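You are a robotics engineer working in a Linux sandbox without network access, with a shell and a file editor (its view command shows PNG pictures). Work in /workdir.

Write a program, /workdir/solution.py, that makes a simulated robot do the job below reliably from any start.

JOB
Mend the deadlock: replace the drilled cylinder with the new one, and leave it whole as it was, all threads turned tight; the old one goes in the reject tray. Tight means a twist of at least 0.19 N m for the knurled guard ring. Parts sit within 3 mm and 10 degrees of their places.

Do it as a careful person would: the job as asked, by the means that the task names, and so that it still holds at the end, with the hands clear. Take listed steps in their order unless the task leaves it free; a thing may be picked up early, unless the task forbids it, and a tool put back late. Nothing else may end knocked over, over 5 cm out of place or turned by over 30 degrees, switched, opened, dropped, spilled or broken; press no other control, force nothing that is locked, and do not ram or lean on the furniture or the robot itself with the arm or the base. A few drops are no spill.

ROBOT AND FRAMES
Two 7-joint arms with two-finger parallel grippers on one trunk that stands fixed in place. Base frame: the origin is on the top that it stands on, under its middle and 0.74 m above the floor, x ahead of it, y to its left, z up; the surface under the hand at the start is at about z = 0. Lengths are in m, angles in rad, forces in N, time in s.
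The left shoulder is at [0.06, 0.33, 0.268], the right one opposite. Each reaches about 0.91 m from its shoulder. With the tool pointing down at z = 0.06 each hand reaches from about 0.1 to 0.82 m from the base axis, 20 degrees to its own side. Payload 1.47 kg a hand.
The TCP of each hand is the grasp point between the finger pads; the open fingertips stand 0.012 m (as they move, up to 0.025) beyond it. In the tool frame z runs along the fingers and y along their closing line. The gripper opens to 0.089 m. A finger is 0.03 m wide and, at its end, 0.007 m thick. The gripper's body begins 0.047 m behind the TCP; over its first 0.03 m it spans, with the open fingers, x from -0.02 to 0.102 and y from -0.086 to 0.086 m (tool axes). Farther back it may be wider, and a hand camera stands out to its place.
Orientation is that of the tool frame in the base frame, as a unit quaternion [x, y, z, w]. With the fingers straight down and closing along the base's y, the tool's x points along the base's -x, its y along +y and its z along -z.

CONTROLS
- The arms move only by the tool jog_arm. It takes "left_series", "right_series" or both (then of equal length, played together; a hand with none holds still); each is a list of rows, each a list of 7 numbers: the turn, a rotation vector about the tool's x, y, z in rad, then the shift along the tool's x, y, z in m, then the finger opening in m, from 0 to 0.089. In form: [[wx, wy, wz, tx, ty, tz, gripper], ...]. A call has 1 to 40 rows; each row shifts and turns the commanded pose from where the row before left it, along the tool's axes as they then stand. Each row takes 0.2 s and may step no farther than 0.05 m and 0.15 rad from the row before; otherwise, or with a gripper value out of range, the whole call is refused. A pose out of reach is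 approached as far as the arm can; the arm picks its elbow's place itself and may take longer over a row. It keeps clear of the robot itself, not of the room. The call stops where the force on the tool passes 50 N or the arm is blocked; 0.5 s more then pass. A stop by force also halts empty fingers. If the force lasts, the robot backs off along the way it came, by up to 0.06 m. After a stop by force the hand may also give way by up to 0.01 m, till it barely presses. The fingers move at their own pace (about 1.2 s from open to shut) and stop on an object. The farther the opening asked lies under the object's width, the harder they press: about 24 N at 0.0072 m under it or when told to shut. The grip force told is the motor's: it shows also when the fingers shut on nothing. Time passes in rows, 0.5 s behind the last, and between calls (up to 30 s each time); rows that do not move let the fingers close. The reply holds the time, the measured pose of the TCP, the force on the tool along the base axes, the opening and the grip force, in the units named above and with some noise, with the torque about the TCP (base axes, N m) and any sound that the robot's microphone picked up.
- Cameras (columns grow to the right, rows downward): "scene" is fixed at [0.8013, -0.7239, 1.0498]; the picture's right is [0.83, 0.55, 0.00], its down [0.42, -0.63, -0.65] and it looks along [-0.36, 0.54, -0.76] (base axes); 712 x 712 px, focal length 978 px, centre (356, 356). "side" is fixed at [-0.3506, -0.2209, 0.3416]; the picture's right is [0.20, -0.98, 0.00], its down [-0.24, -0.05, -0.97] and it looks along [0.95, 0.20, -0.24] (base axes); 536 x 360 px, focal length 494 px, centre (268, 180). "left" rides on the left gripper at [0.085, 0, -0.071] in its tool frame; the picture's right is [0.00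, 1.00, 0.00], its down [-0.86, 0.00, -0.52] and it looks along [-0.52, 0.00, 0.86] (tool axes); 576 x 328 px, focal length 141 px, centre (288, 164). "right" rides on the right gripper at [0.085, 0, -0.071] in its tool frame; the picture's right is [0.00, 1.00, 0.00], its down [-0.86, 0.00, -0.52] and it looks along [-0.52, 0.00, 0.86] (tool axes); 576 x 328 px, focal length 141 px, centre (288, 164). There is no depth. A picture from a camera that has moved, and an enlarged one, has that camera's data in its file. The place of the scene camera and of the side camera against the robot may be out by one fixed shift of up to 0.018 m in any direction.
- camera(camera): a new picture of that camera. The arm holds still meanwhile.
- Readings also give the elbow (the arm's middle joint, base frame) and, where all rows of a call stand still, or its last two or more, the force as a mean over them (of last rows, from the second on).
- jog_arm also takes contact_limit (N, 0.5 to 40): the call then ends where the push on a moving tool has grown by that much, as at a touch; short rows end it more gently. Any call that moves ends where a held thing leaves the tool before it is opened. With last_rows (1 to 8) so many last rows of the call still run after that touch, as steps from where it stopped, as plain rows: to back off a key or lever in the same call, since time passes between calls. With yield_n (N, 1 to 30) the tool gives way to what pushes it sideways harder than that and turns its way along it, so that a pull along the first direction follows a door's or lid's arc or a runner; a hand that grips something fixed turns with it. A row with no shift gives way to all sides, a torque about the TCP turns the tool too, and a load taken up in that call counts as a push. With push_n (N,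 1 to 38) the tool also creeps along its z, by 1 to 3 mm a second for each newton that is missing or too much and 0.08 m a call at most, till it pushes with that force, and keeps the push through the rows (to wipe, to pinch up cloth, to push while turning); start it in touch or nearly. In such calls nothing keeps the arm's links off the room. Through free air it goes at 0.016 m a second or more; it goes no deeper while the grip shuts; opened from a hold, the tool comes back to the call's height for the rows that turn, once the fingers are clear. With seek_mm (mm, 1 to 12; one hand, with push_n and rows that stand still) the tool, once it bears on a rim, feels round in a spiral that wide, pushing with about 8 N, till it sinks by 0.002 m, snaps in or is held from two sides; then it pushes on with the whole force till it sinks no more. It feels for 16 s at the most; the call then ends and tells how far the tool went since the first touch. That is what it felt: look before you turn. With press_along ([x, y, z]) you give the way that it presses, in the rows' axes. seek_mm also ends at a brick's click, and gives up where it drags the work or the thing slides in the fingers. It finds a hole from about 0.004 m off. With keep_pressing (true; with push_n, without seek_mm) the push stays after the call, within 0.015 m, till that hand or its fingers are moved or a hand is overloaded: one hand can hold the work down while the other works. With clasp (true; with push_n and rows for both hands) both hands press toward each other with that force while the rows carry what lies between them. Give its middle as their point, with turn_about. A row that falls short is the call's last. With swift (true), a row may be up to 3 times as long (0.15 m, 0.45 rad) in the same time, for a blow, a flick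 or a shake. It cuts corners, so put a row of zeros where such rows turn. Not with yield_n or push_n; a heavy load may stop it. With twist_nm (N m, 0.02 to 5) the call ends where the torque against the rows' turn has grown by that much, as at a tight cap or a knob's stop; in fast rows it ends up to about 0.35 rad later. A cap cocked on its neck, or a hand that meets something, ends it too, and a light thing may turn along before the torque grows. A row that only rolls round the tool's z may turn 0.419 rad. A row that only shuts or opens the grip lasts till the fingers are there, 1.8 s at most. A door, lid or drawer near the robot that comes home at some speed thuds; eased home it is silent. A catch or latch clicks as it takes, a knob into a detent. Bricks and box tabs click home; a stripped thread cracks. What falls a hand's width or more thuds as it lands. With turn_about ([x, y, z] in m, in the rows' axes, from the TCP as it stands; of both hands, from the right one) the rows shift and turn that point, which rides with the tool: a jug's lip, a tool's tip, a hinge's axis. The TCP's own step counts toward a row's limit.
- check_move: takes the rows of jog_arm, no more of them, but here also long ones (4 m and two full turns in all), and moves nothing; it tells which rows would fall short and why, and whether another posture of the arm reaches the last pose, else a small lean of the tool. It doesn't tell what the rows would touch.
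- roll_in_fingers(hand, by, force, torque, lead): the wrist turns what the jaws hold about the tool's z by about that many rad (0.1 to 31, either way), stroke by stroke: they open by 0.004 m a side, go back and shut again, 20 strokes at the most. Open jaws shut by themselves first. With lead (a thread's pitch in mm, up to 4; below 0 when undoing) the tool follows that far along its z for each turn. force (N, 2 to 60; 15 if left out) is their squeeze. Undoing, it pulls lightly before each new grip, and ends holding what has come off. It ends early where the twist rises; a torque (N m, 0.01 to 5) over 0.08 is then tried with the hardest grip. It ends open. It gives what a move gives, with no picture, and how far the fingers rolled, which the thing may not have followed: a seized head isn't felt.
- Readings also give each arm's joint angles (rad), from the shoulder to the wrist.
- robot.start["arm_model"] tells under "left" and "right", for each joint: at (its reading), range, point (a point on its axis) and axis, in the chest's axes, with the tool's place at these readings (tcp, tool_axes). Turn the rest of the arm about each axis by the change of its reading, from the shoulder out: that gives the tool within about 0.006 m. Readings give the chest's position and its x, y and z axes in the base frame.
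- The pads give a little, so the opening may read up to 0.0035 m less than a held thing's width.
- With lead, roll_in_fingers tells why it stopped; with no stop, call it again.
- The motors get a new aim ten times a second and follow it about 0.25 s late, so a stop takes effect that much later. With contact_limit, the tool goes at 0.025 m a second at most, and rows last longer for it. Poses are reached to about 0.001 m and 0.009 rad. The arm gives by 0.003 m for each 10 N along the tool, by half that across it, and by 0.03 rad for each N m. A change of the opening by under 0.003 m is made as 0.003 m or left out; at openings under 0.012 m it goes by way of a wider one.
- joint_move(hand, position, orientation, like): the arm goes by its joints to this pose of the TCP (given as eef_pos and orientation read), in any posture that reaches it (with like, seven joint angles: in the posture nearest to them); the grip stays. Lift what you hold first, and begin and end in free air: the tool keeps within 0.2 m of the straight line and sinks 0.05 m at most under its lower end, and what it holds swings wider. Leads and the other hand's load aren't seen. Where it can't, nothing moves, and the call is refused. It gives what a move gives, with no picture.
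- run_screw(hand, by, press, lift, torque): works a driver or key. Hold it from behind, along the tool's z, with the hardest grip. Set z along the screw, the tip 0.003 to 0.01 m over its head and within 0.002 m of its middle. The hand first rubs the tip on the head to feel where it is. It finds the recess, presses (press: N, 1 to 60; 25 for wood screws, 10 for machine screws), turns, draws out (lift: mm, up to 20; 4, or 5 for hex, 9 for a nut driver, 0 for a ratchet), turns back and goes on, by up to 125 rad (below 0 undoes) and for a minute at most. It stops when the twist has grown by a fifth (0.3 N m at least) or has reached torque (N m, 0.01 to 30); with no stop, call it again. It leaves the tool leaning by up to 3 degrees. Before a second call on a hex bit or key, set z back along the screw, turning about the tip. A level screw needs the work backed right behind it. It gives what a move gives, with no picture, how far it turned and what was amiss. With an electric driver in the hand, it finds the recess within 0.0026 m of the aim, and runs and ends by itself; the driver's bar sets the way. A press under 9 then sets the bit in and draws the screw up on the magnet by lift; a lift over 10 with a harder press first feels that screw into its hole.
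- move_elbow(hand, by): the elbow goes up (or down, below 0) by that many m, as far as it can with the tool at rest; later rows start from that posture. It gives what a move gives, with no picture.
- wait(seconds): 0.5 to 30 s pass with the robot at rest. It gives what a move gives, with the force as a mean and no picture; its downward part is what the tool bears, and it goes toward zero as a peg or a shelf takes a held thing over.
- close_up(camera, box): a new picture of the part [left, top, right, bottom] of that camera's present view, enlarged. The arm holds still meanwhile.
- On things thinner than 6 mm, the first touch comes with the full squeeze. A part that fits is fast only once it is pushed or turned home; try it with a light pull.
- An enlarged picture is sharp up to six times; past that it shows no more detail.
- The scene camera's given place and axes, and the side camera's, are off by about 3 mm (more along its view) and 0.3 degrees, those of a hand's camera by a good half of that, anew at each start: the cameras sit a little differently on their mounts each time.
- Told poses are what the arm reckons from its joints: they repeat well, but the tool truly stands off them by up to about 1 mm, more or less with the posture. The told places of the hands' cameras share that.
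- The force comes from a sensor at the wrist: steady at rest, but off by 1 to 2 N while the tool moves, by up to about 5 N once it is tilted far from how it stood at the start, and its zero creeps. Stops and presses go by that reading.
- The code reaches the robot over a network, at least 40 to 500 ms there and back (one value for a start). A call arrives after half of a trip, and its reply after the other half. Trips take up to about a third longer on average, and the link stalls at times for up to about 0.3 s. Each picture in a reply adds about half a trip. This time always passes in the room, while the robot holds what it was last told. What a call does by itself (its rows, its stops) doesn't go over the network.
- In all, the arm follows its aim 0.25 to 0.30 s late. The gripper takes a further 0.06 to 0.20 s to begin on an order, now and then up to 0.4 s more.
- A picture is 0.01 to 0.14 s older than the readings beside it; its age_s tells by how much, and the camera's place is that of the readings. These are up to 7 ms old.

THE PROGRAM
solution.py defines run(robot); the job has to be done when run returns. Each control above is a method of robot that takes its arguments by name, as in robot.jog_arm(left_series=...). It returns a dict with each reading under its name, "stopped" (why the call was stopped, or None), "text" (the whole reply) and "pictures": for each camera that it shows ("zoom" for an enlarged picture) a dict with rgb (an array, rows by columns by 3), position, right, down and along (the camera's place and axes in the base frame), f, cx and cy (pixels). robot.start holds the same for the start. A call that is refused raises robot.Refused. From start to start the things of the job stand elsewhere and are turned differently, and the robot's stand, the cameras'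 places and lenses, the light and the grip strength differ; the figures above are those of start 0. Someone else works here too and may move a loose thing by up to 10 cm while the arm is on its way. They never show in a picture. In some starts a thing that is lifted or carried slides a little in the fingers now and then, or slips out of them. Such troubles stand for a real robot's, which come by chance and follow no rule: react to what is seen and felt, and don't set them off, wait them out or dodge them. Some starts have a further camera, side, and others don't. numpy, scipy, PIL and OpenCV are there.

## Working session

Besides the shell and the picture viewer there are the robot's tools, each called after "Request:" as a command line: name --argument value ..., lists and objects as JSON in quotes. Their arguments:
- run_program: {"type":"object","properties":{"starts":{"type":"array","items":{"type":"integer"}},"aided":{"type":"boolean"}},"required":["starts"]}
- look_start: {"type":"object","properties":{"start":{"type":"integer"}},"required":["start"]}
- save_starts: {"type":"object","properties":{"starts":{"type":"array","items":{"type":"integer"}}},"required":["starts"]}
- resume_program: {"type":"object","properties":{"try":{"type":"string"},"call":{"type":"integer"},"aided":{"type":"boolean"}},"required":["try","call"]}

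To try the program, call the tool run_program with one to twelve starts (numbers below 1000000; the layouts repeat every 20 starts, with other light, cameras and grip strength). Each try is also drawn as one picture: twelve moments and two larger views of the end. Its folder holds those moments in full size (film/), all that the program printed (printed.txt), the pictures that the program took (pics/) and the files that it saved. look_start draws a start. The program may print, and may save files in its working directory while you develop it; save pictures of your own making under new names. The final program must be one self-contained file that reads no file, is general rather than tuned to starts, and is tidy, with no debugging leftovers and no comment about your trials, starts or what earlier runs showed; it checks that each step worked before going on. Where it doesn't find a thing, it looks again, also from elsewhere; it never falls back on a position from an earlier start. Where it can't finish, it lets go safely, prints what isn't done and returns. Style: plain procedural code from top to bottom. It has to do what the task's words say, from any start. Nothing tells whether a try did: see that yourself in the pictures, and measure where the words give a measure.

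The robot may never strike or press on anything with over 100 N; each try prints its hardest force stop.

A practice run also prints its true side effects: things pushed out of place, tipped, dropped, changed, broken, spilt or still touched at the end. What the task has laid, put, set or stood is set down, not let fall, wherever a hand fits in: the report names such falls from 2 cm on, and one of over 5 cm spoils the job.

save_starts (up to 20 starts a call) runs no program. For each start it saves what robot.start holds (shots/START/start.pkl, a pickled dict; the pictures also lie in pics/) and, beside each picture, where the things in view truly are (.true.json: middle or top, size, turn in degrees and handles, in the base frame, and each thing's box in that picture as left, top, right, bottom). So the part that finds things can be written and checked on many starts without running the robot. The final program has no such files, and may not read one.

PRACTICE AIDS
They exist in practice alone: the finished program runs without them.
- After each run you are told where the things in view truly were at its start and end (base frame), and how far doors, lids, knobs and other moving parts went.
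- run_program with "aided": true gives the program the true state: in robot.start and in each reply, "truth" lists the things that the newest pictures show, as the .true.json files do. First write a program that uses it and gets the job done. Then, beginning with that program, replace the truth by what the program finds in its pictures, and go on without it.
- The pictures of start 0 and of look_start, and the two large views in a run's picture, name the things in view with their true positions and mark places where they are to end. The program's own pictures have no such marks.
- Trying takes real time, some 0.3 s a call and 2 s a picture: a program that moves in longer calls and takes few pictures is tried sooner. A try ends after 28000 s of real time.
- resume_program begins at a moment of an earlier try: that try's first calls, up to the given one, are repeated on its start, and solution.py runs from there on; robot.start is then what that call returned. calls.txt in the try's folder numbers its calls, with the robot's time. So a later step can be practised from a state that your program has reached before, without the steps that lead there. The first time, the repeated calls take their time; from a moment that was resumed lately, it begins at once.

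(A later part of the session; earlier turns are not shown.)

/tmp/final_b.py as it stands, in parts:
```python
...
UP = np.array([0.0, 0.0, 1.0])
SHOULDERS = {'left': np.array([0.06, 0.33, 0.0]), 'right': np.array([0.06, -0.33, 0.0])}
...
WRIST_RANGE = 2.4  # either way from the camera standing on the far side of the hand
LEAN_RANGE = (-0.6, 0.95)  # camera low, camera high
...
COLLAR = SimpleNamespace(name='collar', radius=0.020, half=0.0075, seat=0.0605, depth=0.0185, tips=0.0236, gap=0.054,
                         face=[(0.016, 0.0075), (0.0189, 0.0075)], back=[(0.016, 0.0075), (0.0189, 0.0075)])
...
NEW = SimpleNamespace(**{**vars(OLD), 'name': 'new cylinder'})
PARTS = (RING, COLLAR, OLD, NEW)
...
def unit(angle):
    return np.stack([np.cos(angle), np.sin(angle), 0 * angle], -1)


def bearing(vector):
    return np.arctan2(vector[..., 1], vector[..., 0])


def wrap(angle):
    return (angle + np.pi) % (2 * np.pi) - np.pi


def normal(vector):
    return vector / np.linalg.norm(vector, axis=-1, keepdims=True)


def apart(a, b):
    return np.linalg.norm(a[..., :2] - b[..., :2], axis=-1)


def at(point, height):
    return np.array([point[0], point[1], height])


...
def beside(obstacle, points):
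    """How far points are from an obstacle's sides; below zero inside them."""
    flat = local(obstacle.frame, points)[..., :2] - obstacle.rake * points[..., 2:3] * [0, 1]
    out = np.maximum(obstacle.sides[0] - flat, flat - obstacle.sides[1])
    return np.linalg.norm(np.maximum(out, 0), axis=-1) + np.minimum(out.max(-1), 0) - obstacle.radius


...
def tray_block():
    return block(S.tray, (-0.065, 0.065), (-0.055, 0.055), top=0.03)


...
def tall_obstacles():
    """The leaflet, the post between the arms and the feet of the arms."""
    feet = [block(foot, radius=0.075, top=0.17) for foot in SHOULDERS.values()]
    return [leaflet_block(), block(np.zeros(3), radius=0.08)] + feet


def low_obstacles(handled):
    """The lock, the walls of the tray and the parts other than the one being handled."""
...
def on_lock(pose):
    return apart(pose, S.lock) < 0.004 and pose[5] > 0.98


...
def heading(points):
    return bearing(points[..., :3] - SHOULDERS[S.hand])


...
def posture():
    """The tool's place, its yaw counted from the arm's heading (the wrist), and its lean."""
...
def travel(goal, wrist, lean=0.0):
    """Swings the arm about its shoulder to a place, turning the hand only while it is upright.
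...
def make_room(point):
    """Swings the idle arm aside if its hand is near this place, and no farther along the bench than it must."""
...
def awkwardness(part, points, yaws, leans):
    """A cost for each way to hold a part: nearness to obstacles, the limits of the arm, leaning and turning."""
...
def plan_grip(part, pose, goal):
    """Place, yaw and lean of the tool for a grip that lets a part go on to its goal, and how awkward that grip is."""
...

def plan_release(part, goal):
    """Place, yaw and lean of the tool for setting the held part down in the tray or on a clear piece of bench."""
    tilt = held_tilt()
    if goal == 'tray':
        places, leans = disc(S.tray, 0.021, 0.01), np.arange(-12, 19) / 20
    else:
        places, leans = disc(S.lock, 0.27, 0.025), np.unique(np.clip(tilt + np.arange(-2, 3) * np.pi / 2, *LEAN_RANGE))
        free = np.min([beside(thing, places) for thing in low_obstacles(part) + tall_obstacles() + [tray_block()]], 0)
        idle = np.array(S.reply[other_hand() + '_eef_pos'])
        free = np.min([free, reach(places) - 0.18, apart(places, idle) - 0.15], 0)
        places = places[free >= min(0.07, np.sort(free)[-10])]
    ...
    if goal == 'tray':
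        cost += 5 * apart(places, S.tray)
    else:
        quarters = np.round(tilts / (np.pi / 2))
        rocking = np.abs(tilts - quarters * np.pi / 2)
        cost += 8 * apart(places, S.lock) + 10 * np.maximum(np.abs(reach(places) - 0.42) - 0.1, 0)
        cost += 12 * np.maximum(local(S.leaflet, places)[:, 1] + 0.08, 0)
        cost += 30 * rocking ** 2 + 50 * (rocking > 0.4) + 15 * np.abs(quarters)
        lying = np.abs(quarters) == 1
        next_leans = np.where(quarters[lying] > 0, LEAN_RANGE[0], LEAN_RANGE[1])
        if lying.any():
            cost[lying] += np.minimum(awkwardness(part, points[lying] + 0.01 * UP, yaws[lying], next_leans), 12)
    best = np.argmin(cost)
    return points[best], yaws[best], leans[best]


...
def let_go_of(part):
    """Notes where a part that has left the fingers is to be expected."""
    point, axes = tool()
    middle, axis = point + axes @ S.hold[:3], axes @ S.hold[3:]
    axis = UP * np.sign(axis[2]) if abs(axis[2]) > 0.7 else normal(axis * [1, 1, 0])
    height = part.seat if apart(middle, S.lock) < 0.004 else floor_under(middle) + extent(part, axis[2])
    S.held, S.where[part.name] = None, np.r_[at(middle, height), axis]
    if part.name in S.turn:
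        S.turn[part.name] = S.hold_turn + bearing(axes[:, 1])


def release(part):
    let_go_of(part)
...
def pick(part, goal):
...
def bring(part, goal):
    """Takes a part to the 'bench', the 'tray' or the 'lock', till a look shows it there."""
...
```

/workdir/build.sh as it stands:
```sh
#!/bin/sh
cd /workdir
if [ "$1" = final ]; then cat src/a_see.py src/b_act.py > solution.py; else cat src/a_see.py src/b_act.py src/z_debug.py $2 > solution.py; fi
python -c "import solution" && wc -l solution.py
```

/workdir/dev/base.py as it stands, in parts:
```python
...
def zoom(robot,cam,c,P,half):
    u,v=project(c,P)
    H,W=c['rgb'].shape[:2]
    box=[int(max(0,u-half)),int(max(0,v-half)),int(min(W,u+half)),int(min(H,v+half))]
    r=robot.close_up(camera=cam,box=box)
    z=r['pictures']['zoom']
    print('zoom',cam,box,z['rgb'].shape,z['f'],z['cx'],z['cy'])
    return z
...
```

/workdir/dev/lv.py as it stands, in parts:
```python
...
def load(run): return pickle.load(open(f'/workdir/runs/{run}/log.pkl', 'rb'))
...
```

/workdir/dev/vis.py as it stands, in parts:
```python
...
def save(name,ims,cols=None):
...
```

```bash
cd /workdir; python3 - <<'E'
from PIL import Image, ImageDraw
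import glob,os,json,numpy as np
S=[60,62,64,66,68,70,72,74,76,77,78,79]
W,H=250,150
im=Image.new('RGB',(W*6,(H+0)*2*2+260*2))
for i,s in enumerate(S):
    fs=sorted(glob.glob(f'runs/027_start{s}/pics/*zoom.png'))
    cams=[json.load(open(f[:-4]+'.json')) for f in fs]
    def tcp(d):
        dn,a=np.array(d['down']),np.array(d['along']); x=-0.857*dn-0.515*a; z=-0.515*dn+0.857*a
        return np.array(d['position'])-0.085*x+0.071*z
    P=[tcp(d) for d in cams]; lock=P[-1]
    near=[k for k in range(len(fs)) if np.hypot(*(P[k]-lock)[:2])<0.006 and abs(P[k][2]-0.115)<0.003]
    # last empty-handed look at the lock before the ring was fetched
    best=None
    for k in near[::-1]:
        a=np.asarray(Image.open(fs[k]).convert('RGB')).astype(int); h,w,_=a.shape
        c=a[int(h*.35):int(h*.75),int(w*.43):int(w*.57)]
        brass=((c[...,0]-c[...,2]>70)&(c[...,1]-c[...,2]>45)).mean()
        if k<len(fs)-3 and brass>0.3: best=k;break
    x0,y0=W*(i%6),(2*H+260)*(i//6)
    for r,k in enumerate((best,len(fs)-1)):
        if k is None: continue
        p=Image.open(fs[k]).convert('RGB'); p.thumbnail((W,H)); ImageDraw.Draw(p).text((3,3),f'{s} {os.path.basename(fs[k])[:3]}',fill=(255,255,0)); im.paste(p,(x0,y0+r*H))
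    p=Image.open(sorted(glob.glob(f'runs/027_start{s}/film/*.png'))[-1]).convert('RGB'); p.thumbnail((W,255)); im.paste(p,(x0,y0+2*H))
im.save('/tmp/m27.png'); print(im.size)
fs=[f for f in sorted(glob.glob('runs/027_start79/pics/*zoom.png'))]
W,H=190,110
im=Image.new('RGB',(W*8,H*((len(fs)+7)//8)))
for i,f in enumerate(fs):
    p=Image.open(f).convert('RGB'); p.thumbnail((W,H)); ImageDraw.Draw(p).text((3,3),os.path.basename(f)[:3],fill=(255,255,0)); im.paste(p,(W*(i%8),H*(i//8)))
im.save('/tmp/m79.png')
E
awk '{printf "%s:%s:%s ", $1,$2,substr($4,1,3)} END{print ""}' runs/027_start79/calls.txt | fold -w 200
```

```text
(1500, 1120)
1:4.2:jog 2:5.4:jog 3:8.6:jog 4:8.6:cam 5:9.8:mov 6:13.4:jog 7:13.4:cam 8:17.1:jog 9:17.2:cam 10:26.8:mov 11:28.7:jog 12:28.8:clo 13:32.9:jog 14:33.0:clo 15:36.8:jog 16:36.9:clo 17:38.5:mov 18:40.0:jo
g 19:40.0:clo 20:41.4:mov 21:42.8:jog 22:42.9:clo 23:46.2:jog 24:48.5:jog 25:49.7:jog 26:55.1:jog 27:56.1:jog 28:57.3:jog 29:60.5:jog 30:61.2:jog 31:62.6:jog 32:68.0:jog 33:69.0:jog 34:70.2:jog 35:73.
3:jog 36:74.1:jog 37:75.5:jog 38:80.9:jog 39:81.9:jog 40:83.1:jog 41:86.3:jog 42:87.0:jog 43:88.2:jog 44:93.6:jog 45:94.4:jog 46:96.3:jog 47:98.9:jog 48:98.9:clo 49:102.4:jog 50:103.5:jog 51:105.1:jog
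 52:106.2:jog 53:107.5:jog 54:107.6:clo 55:109.5:jog 56:109.6:clo 57:111.2:jog 58:113.4:jog 59:114.8:jog 60:116.7:jog 61:119.3:jog 62:119.3:clo 63:123.0:jog 64:124.2:jog 65:125.7:jog 66:127.3:jog 67:1
27.4:clo 68:129.4:jog 69:129.4:clo 70:131.0:jog 71:132.9:jog 72:134.3:jog 73:136.4:jog 74:140.7:jog 75:140.7:cam 76:141.5:clo 77:144.7:jog 78:146.0:jog 79:147.2:jog 80:149.1:mov 81:150.4:jog 82:150.4:
clo 83:150.8:cam 84:152.8:mov 85:155.4:jog 86:155.4:clo 87:157.3:jog 88:160.7:jog 89:162.1:jog 90:163.2:jog 91:165.5:jog 92:165.6:clo 93:169.1:jog 94:170.3:jog 95:171.7:jog 96:172.9:mov 97:174.5:jog 9
8:174.5:clo 99:176.8:jog 100:180.2:jog 101:181.6:jog 102:182.8:jog 103:183.7:jog 104:183.8:clo 105:187.1:jog 106:188.3:jog 107:189.6:jog 108:191.2:jog 109:191.2:clo 110:193.1:jog 111:196.5:jog 112:197
.9:jog 113:199.1:jog 114:199.9:jog 115:200.0:clo 116:203.5:jog 117:204.7:jog 118:206.0:jog 119:208.7:jog 120:208.7:clo 121:210.3:mov 122:211.7:jog 123:214.8:jog 124:216.2:jog 125:217.4:jog 126:218.3:j
og 127:218.3:clo 128:221.8:jog 129:223.0:jog 130:224.3:jog 131:225.9:jog 132:226.0:clo 133:227.5:jog 134:230.7:jog 135:232.1:jog 136:233.2:jog 137:234.1:jog 138:234.2:clo 139:237.6:jog 140:238.8:jog 1
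41:240.2:jog 142:241.2:jog 143:241.3:clo 144:243.1:jog 145:246.5:jog 146:247.9:jog 147:249.0:jog 148:250.0:jog 149:250.0:clo 150:253.5:jog 151:254.6:jog 152:256.0:jog 153:257.5:jog 154:257.6:clo 155:2
59.8:jog 156:263.2:jog 157:264.6:jog 158:265.7:jog 159:266.6:jog 160:266.7:clo 161:270.3:jog 162:271.5:jog 163:272.9:jog 164:274.4:jog 165:274.4:clo 166:276.8:jog 167:280.2:jog 168:281.6:jog 169:282.8
:jog 170:288.2:jog 171:288.2:clo 172:289.6:jog 173:291.9:jog 174:293.1:jog 175:294.1:jog 176:295.3:mov 177:296.6:jog 178:296.7:clo 179:299.7:jog 180:299.8:clo 181:302.3:jog 182:306.5:jog 183:307.9:jog
 184:309.1:jog 185:310.8:jog 186:311.9:jog 187:313.5:jog 188:313.6:clo 189:317.3:jog 190:317.3:clo 191:321.0:jog 192:321.0:clo 193:332.4:mov 194:333.9:jog 195:334.0:clo 196:335.8:jog 197:340.0:jog 198
:341.4:jog 199:342.6:jog 200:345.8:jog 201:345.8:clo 202:347.5:jog 203:349.5:jog 204:350.6:jog 205:351.6:jog 206:352.9:jog 207:353.0:clo 208:355.3:jog 209:355.4:clo 210:356.8:mov 211:358.1:jog 212:362
.3:jog 213:363.7:jog 214:364.8:jog 215:365.7:mov 216:368.1:jog 217:368.2:clo 218:369.7:jog 219:372.0:jog 220:373.9:jog 221:375.1:jog 222:376.4:jog 223:376.5:clo 224:378.1:jog 225:380.4:jog 226:381.8:j
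og 227:389.4:jog 228:391.8:jog 229:395.0:jog 230:395.8:jog 231:397.1:jog 232:404.7:jog 233:406.7:jog 234:409.9:jog 235:410.7:jog 236:412.2:jog 237:419.8:jog 238:422.2:jog 239:425.4:jog 240:426.2:jog 2
41:427.6:jog 242:434.3:jog 243:435.5:jog 244:438.3:jog 245:439.2:jog 246:440.6:jog 247:441.4:jog 248:442.1:jog 249:442.9:jog 250:443.7:jog 251:444.5:jog 252:445.2:jog 253:446.0:jog 254:446.8:jog 255:4
47.5:jog 256:448.3:jog 257:449.1:jog 258:450.2:jog 259:451.4:jog 260:452.7:jog 261:452.8:clo 262:453.9:jog 263:455.6:jog 
```

View /tmp/m27.png

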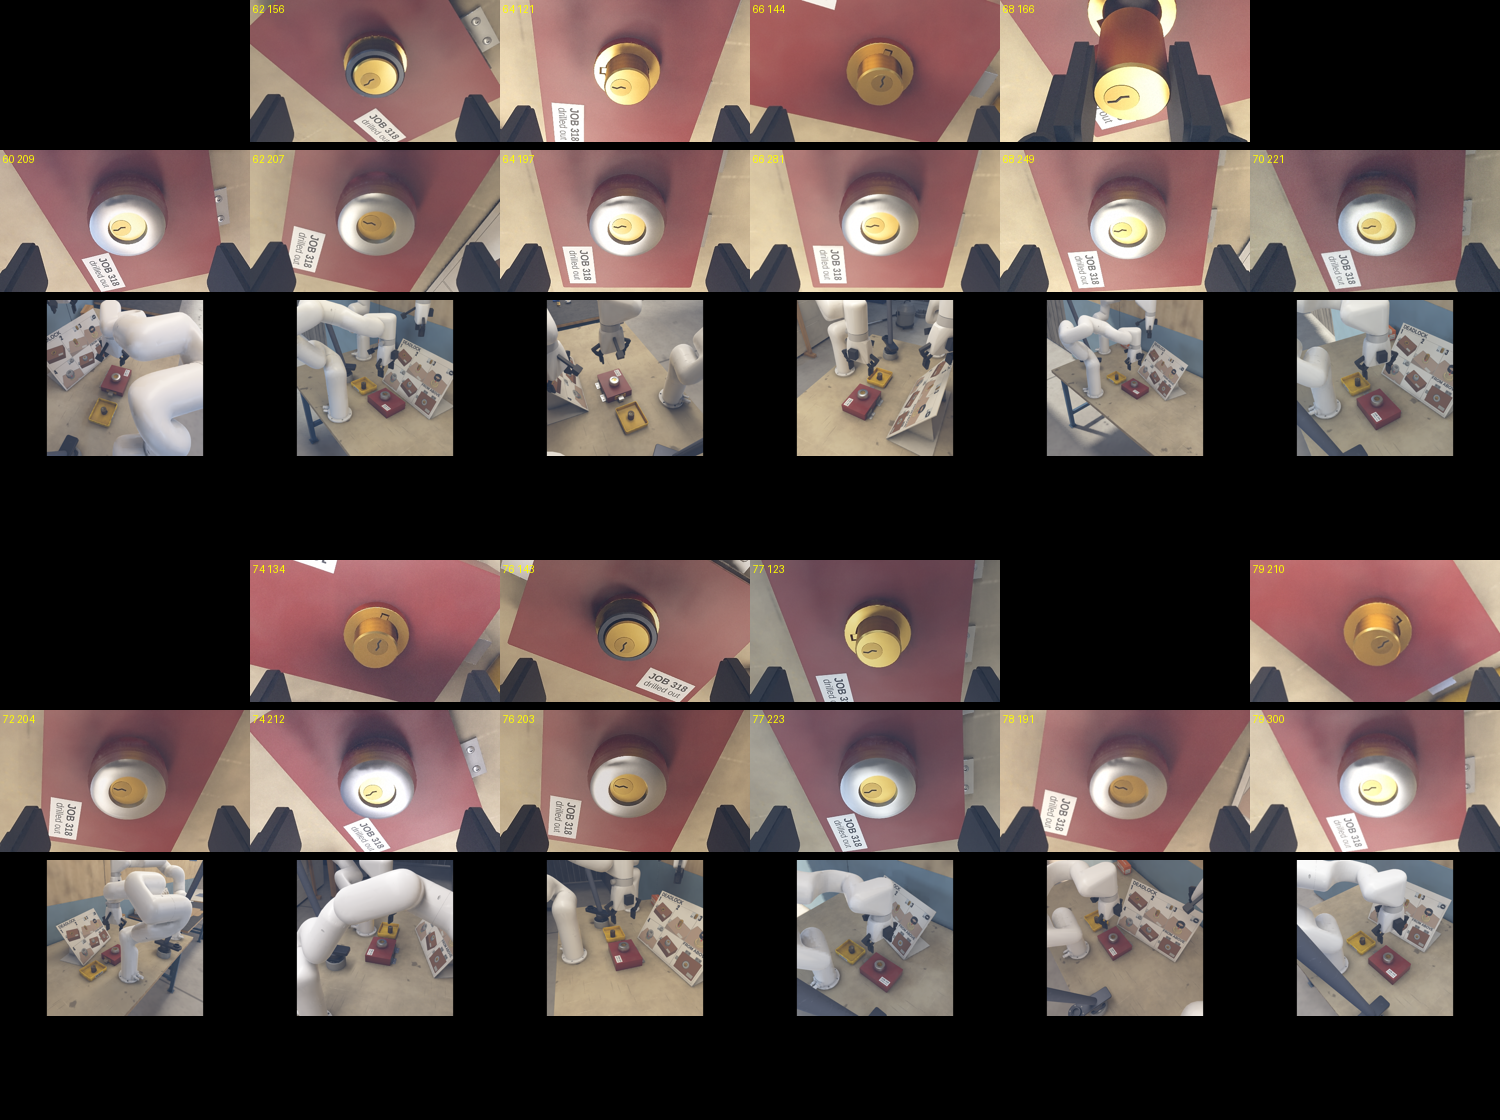

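View /tmp/m79.png

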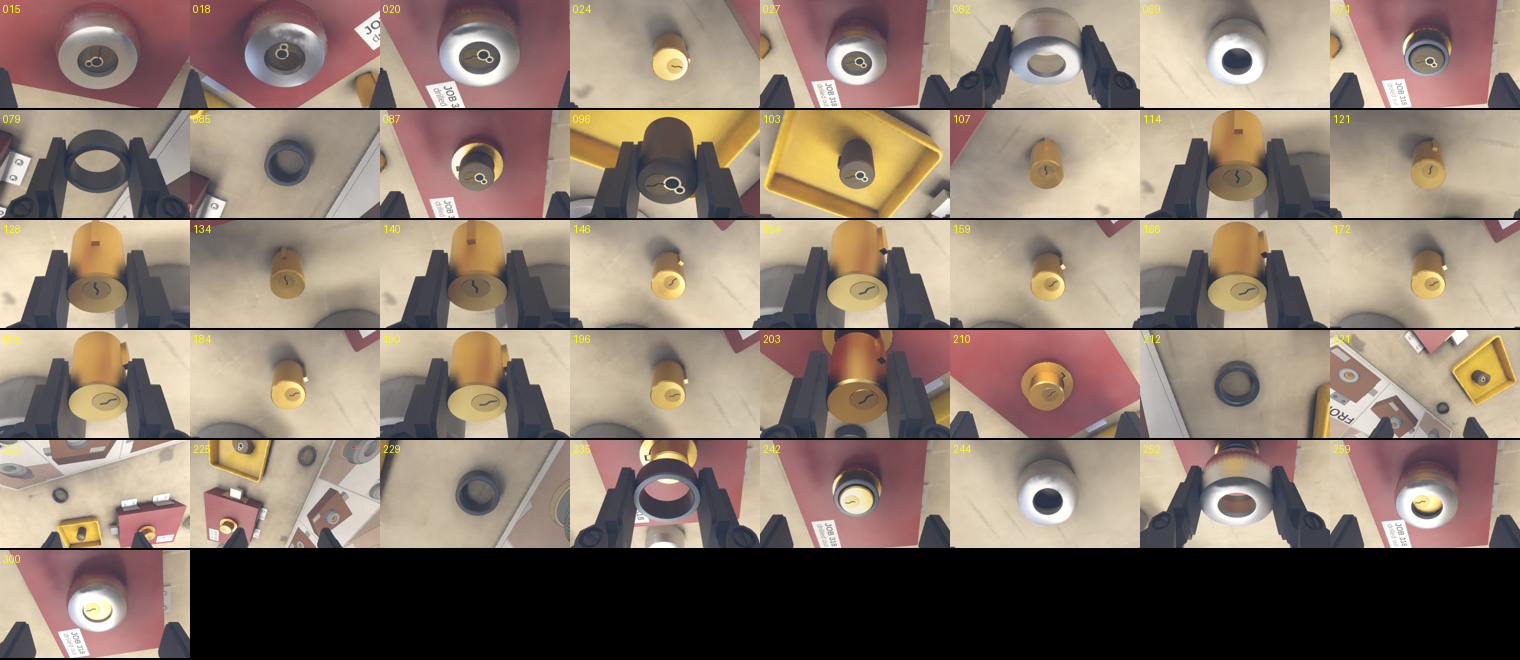

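```bash
cd /workdir; cat > dev/poses.py <<'E'
import json,glob,numpy as np,sys
np.set_printoptions(precision=3,suppress=True)
run,a,b=sys.argv[1],int(sys.argv[2]),int(sys.argv[3]); sy=0.33 if len(sys.argv)<5 else -0.33
for f in sorted(glob.glob(f'/workdir/runs/{run}/pics/*.json')):
    n=int(f.split('/')[-1][:3])
    if a<=n<=b and 'true' not in f:
        d=json.load(open(f)); 
        r,dn,al=map(np.array,(d['right'],d['down'],d['along']))
        x=-0.857*dn-0.515*al; z=-0.515*dn+0.857*al
        p=np.array(d['position'])-0.085*x+0.071*z
        h=np.arctan2(p[1]-sy,p[0]-0.06)
        yaw=np.arctan2(r[1],r[0])+np.pi/2
        print(f.split('/')[-1],p,'reach %.3f'%np.hypot(p[0]-.06,p[1]-sy),'yaw %.2f wrist %.2f'%(yaw,(yaw-h+np.pi)%(2*np.pi)-np.pi),'lean %.2f'%np.arctan2(x[2],-z[2]))
E
python3 dev/poses.py 027_start79 60 245; for r in runs/01[79]_* runs/027_*; do echo -n "$(basename $r):$(ls $r/pics | grep -c zoom.png) "; done
```

```text
062_zoom.json [ 0.226 -0.025  0.072] reach 0.392 yaw 1.07 wrist 2.20 lean -0.00
069_zoom.json [ 0.225 -0.025  0.115] reach 0.391 yaw 1.06 wrist 2.20 lean -0.00
071_zoom.json [0.249 0.151 0.115] reach 0.260 yaw 1.44 wrist 2.20 lean -0.00
079_zoom.json [0.376 0.274 0.072] reach 0.321 yaw 2.02 wrist 2.20 lean 0.00
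085_zoom.json [0.374 0.275 0.115] reach 0.319 yaw 2.02 wrist 2.20 lean 0.00
087_zoom.json [0.251 0.15  0.115] reach 0.262 yaw 1.44 wrist 2.20 lean -0.00
095_left.json [0.256 0.348 0.097] reach 0.197 yaw 0.49 wrist 0.39 lean -0.05
096_zoom.json [0.257 0.348 0.097] reach 0.197 yaw 0.49 wrist 0.40 lean -0.05
103_zoom.json [0.257 0.347 0.116] reach 0.198 yaw 0.48 wrist 0.39 lean -0.10
104_left.json [0.257 0.347 0.116] reach 0.198 yaw 0.48 wrist 0.39 lean -0.10
107_zoom.json [0.12  0.144 0.116] reach 0.195 yaw -0.86 wrist 0.40 lean -0.10
114_zoom.json [0.128 0.049 0.097] reach 0.289 yaw -0.14 wrist 1.20 lean -0.11
121_zoom.json [0.13  0.052 0.115] reach 0.287 yaw 0.16 wrist 1.48 lean -0.00
128_zoom.json [0.127 0.05  0.096] reach 0.288 yaw -0.14 wrist 1.20 lean -0.11
134_zoom.json [0.127 0.049 0.116] reach 0.289 yaw -0.25 wrist 1.09 lean -0.11
140_zoom.json [0.126 0.05  0.097] reach 0.288 yaw -0.14 wrist 1.19 lean -0.10
146_zoom.json [0.129 0.054 0.116] reach 0.284 yaw 0.76 wrist 2.09 lean 0.00
154_zoom.json [0.127 0.053 0.096] reach 0.285 yaw 0.86 wrist 2.19 lean -0.11
159_zoom.json [0.129 0.055 0.116] reach 0.283 yaw 0.86 wrist 2.19 lean 0.00
166_zoom.json [0.127 0.052 0.097] reach 0.286 yaw 0.86 wrist 2.20 lean -0.11
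172_zoom.json [0.126 0.053 0.115] reach 0.285 yaw 0.96 wrist 2.29 lean -0.10
178_zoom.json [0.128 0.053 0.097] reach 0.286 yaw 0.85 wrist 2.18 lean -0.11
184_zoom.json [0.126 0.053 0.116] reach 0.285 yaw 0.95 wrist 2.29 lean -0.10
190_zoom.json [0.127 0.053 0.097] reach 0.285 yaw 0.86 wrist 2.19 lean -0.11
196_zoom.json [0.126 0.053 0.115] reach 0.285 yaw 0.96 wrist 2.29 lean -0.11
203_zoom.json [0.246 0.146 0.12 ] reach 0.262 yaw 3.98 wrist -1.53 lean -0.00
210_zoom.json [0.251 0.15  0.116] reach 0.262 yaw 4.02 wrist -1.50 lean -0.00
212_zoom.json [0.374 0.274 0.116] reach 0.319 yaw 4.61 wrist -1.50 lean -0.00
221_zoom.json [0.364 0.277 0.182] reach 0.309 yaw 4.01 wrist -2.10 lean -0.00
223_zoom.json [0.363 0.276 0.183] reach 0.308 yaw -0.18 wrist -0.00 lean -0.00
225_zoom.json [0.364 0.276 0.182] reach 0.308 yaw 1.92 wrist 2.10 lean -0.00
229_zoom.json [0.385 0.375 0.116] reach 0.328 yaw 2.04 wrist 1.90 lean 0.00
235_zoom.json [0.249 0.15  0.113] reach 0.261 yaw 1.45 wrist 2.21 lean -0.00
242_zoom.json [0.25  0.15  0.115] reach 0.261 yaw 1.44 wrist 2.20 lean -0.00
244_zoom.json [ 0.223 -0.025  0.116] reach 0.391 yaw 1.06 wrist 2.20 lean -0.00
017_start40:23 017_start41:27 017_start42:38 017_start43:23 017_start44:23 017_start45:29 017_start46:23 017_start50:24 017_start51:26 017_start52:23 017_start53:24 017_start54:28 019_start1201:26 019_start20406:23 019_start47:23 019_start48:28 019_start49:28 019_start5333:27 019_start55:39 019_start56:25 019_start57:33 019_start58:24 019_start59:25 019_start777012:24 027_start60:25 027_start62:25 027_start64:23 027_start66:41 027_start68:25 027_start70:25 027_start72:27 027_start74:25 027_start76:26 027_start77:28 027_start78:24 027_start79:41 
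```

```bash
cd /workdir; python3 - <<'E'
p='src/b_act.py'
s=open(p).read()
old='''        lying = np.abs(quarters) == 1
        next_leans = np.where(quarters[lying] > 0, LEAN_RANGE[0], LEAN_RANGE[1])
        if lying.any():
            cost[lying] += np.minimum(awkwardness(part, points[lying] + 0.01 * UP, yaws[lying], next_leans), 12)
'''
new='''        upright, wrist = quarters == 0, wrap(lock_yaw(part) - heading(S.lock))
        next_points = np.where(upright[:, None], middles + part.depth * UP, points + 0.01 * UP)
        next_yaws = yaws + upright * (np.clip(wrist, 0.2 - WRIST_RANGE, WRIST_RANGE - 0.2) - wrist)
        next_leans = np.select([quarters == 1, quarters == -1], LEAN_RANGE, 0.0)
        cost += np.minimum(awkwardness(part, next_points, next_yaws, next_leans), 12)
'''
assert old in s; s=s.replace(old,new)
old='''def plan_release(part, goal):
    """Place, yaw and lean of the tool for setting the held part down in the tray or on a clear piece of bench."""
'''
new='''def lock_yaw(part, twist=0.0):
    """The yaw of the tool at which the held part is turned as the lock needs it."""
    if part.name in S.turn:
        return bearing(S.lock[3:]) + twist - S.hold_turn + np.pi / 2
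    return heading(S.lock) + posture()[1]


def plan_release(part, goal):
    """Place, yaw and lean of the tool for setting the held part down in the tray or on a clear piece of bench.

    A place on the bench must also leave room for the grip that takes the part on from there.
    """
'''
assert old in s; s=s.replace(old,new)
old='''        if part.name in S.turn:
            yaw = bearing(S.lock[3:]) + twist - S.hold_turn + np.pi / 2
        else:
            yaw = heading(S.lock) + posture()[1]
'''
new='''        yaw = lock_yaw(part, twist)
'''
assert old in s; s=s.replace(old,new)
open(p,'w').write(s)
E
./build.sh final; cp solution.py /tmp/final_c.py
cat > dev/loops.py <<'E'
"""Kinematic dry run of the handling loop: counts regrips per part."""
import sys,json,glob,pickle,importlib.util,collections,numpy as np
from scipy.spatial.transform import Rotation as Rot
sp=importlib.util.spec_from_file_location('m',sys.argv[1]); m=importlib.util.module_from_spec(sp); sp.loader.exec_module(m)
S=m.S; N=int(sys.argv[2]); FALL=len(sys.argv)>3
class Fake:
    def __init__(s,st):
        s.p={h:np.array(st[h+'_eef_pos']) for h in('left','right')}; s.R={h:Rot.from_quat(st[h+'_orientation']).as_matrix() for h in s.p}
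    def reply(s):
        r={'stopped':None}
        for h in s.p:
            w=m.wrap(m.bearing(s.R[h][:,1])+np.pi/2-m.bearing(s.p[h]-m.SHOULDERS[h]))*np.sign(m.SHOULDERS[h][1])
            r.update({h+'_eef_pos':s.p[h].copy(),h+'_orientation':Rot.from_matrix(s.R[h]).as_quat(),h+'_joint angles':[0]*6+[w],h+'_elbow':[0,0,.55],h+'_grip_width':.04,h+'_gripper_force':0})
        return r
    def jog_arm(s,**k):
        h=S.hand
        for row in k[h+'_series']:
            s.p[h]=s.p[h]+s.R[h]@row[3:6]; s.R[h]=s.R[h]@Rot.from_rotvec(row[:3]).as_matrix()
        return s.reply()
m.gripping=lambda part:True; m.check_hold=lambda part:0.0; m.spot_tray=lambda *a:True; m.wide_view=lambda:None
def locate(part,goal):
    pose=S.where[part.name]
    if not m.on_lock(pose): pose[:2]+=rng.normal(0,0.0007,2)
    point,yaw,lean,h=m.plan_grip(part,pose,goal)
    if h<m.BEYOND:
        m.make_room(point); m.travel(m.at(point,m.HOVER),m.wrap(yaw-m.heading(point)),lean)
m.locate=locate
n=[0]; pick=m.pick
def pk(*a): n[0]+=1; return pick(*a)
m.pick=pk
m.print=lambda *a:None
res=collections.defaultdict(collections.Counter); bad=[]
for lay in range(20):
    st=pickle.load(open(f'/workdir/shots/{lay}/start.pkl','rb')); T={}
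    for f in glob.glob(f'/workdir/shots/{lay}/**/*.true.json',recursive=True)+glob.glob(f'/workdir/shots/{lay+20}/**/*.true.json',recursive=True):
        d=json.load(open(f))
        for t in d if isinstance(d,list) else d['things']: T[t['name']]=t
    P=lambda nme:np.r_[m.at(T[nme]['centre'],0),m.unit(np.radians(T[nme]['yaw']))]
    for k in range(N):
        rng=np.random.default_rng(lay*1000+k); rob=Fake(st)
        vars(S).update(robot=rob,reply=rob.reply(),gap=0.089,held=None,lock=P('knurled guard ring'),tray=P('reject tray'),leaflet=P('leaflet'),where={},turn={},taken=[],vacant=[],balked=[])
        S.leaflet[:3]-=0.094*np.cross(m.UP,S.leaflet[3:]); S.lock[:2]+=rng.normal(0,0.0005,2)
        S.hand=min(m.SHOULDERS,key=lambda h:m.apart(S.lock,m.SHOULDERS[h]))
        m.make_room(S.lock); m.make_room(S.tray)
        for part in m.PARTS[:3]: S.where[part.name]=np.r_[m.at(S.lock,part.seat),m.UP]
        S.where[m.NEW.name]=np.r_[T['new cylinder']['centre'],m.UP]
        S.turn={m.COLLAR.name:m.bearing(S.lock[3:]),m.NEW.name:np.radians(T['new cylinder']['yaw']) if k==0 else rng.uniform(-np.pi,np.pi)}
        m.travel(m.at(S.lock,m.HOVER),2.1)
        try:
            for part,goal in ((m.RING,'bench'),(m.COLLAR,'bench'),(m.OLD,'tray'),(m.NEW,'lock'),(m.COLLAR,'lock'),(m.RING,'lock')):
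                if goal=='lock' and k and rng.random()<0.6:
                    for _ in range(50):
                        q=S.where[part.name][:3]+rng.uniform(0.03,0.1)*m.unit(rng.uniform(0,6.3))
                        if q[0]>0.05 and min(m.beside(t,q) for t in m.low_obstacles(part)+m.tall_obstacles()+[m.tray_block()])>part.radius+0.02:
                            S.where[part.name][:3]=q
                            if FALL and part is m.NEW: S.where[part.name][2:]=np.r_[part.radius,m.unit(rng.uniform(0,6.3))]
                            break
                n[0]=0; first=S.where[part.name].copy()
                m.bring(part,goal)
                if goal=='lock': res[part.name][n[0]]+=1
                if n[0]>4: bad.append((lay,k,part.name,n[0],np.round(first,3).tolist(),np.round(S.where[part.name][:2],3).tolist()))
        except m.Unfinished as e:
            res['fail'][str(e)]+=1; bad.append((lay,k,str(e),np.round(first,3).tolist(),np.round(S.where[part.name],3).tolist()))
for k,v in res.items(): print(k,sorted(v.items()))
for b in bad: print(b)
E
export OMP_NUM_THREADS=1; (timeout 560 python3 dev/loops.py /tmp/final_b.py 12 > /tmp/lb.txt 2>&1 &) ; time timeout 560 python3 dev/loops.py /tmp/final_c.py 12 > /tmp/lc.txt 2>&1; sleep 5; echo OLD; cat /tmp/lb.txt | cut -c1-200 | head -40; echo NEW; cat /tmp/lc.txt | cut -c1-200 | head -40
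```

```text
1199 solution.py
OLD
NEW
real	9m20.015s
user	8m52.720s
sys	0m15.233s
```

```bash
cd /workdir; pkill -f loops.py; sed -i 's/^for lay in range(20):/import time\nfor lay in range(20):\n    print("layout",lay,time.strftime("%X"),{k:dict(v) for k,v in res.items()},file=sys.stderr,flush=True)/' dev/loops.py; export OMP_NUM_THREADS=1; python3 dev/loops.py /tmp/final_b.py 12 > /tmp/lb.txt 2>/tmp/lb.err & python3 dev/loops.py /tmp/final_c.py 12 > /tmp/lc.txt 2>/tmp/lc.err; wait; echo OLD; cut -c1-200 /tmp/lb.txt | head -40; echo NEW; cut -c1-200 /tmp/lc.txt | head -40
```

```text
Still running in the background as job /tmp/bash_jobs.1000/f22c86590a78 (pid 9716).
```

```bash
tail -n 3 /tmp/lb.err /tmp/lc.err | cut -c1-300
```

```text
==> /tmp/lb.err <==
layout 10 23:03:01 {'new cylinder': {1: 118, 2: 2}, 'collar': {1: 119, 2: 1}, 'guard ring': {1: 120}}
layout 11 23:03:52 {'new cylinder': {1: 127, 2: 5}, 'collar': {1: 131, 2: 1}, 'guard ring': {1: 132}}
layout 12 23:04:44 {'new cylinder': {1: 138, 2: 6}, 'collar': {1: 138, 2: 6}, 'guard ring': {1: 144}}

==> /tmp/lc.err <==
layout 9 23:02:30 {'new cylinder': {1: 106, 2: 2}, 'collar': {1: 107, 2: 1}, 'guard ring': {1: 108}}
layout 10 23:03:29 {'new cylinder': {1: 118, 2: 2}, 'collar': {1: 119, 2: 1}, 'guard ring': {1: 120}}
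layout 11 23:04:22 {'new cylinder': {1: 127, 2: 5}, 'collar': {1: 131, 2: 1}, 'guard ring': {1: 132}}
```

```bash
cat /tmp/bash_jobs.1000/f22c86590a78/stdout
```

```text
OLD
new cylinder [(1, 214), (2, 20), (3, 4), (4, 1)]
collar [(1, 229), (2, 10)]
guard ring [(1, 238), (2, 1)]
fail [('the new cylinder could not be brought to the lock', 1)]
(19, 8, 'the new cylinder could not be brought to the lock', [0.123, 0.144, 0.02, 0.0, 0.0, 1.0], [0.124, 0.05, 0.02, 0.0, 0.0, 1.0])
NEW
new cylinder [(1, 214), (2, 26)]
collar [(1, 230), (2, 10)]
guard ring [(1, 239), (2, 1)]
```

```bash
cd /workdir; export OMP_NUM_THREADS=1; python3 dev/loops.py /tmp/final_b.py 8 fall > /tmp/lb.txt 2>/tmp/lb.err & python3 dev/loops.py /tmp/final_c.py 8 fall > /tmp/lc.txt 2>/tmp/lc.err; wait; echo OLD; cut -c1-200 /tmp/lb.txt | head -40; echo NEW; cut -c1-200 /tmp/lc.txt | head -40
```

```text
Still running in the background as job /tmp/bash_jobs.1000/a413f01c55e6 (pid 9892).
```

```bash
cat /tmp/bash_jobs.1000/a413f01c55e6/stdout
```

```text
OLD
new cylinder [(1, 73), (2, 64), (3, 23)]
collar [(1, 152), (2, 8)]
guard ring [(1, 160)]
NEW
new cylinder [(1, 73), (2, 65), (3, 22)]
collar [(1, 152), (2, 8)]
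guard ring [(1, 160)]
```

```bash
cd /workdir && cmp solution.py /tmp/final_c.py && echo same && wc -l solution.py && awk 'length>120' solution.py | wc -l && ls && python3 -m py_compile solution.py && echo ok
```

```text
same
1199 solution.py
0
build.sh
dev
pics
runs
shots
solution.py
src
start0
ok
```

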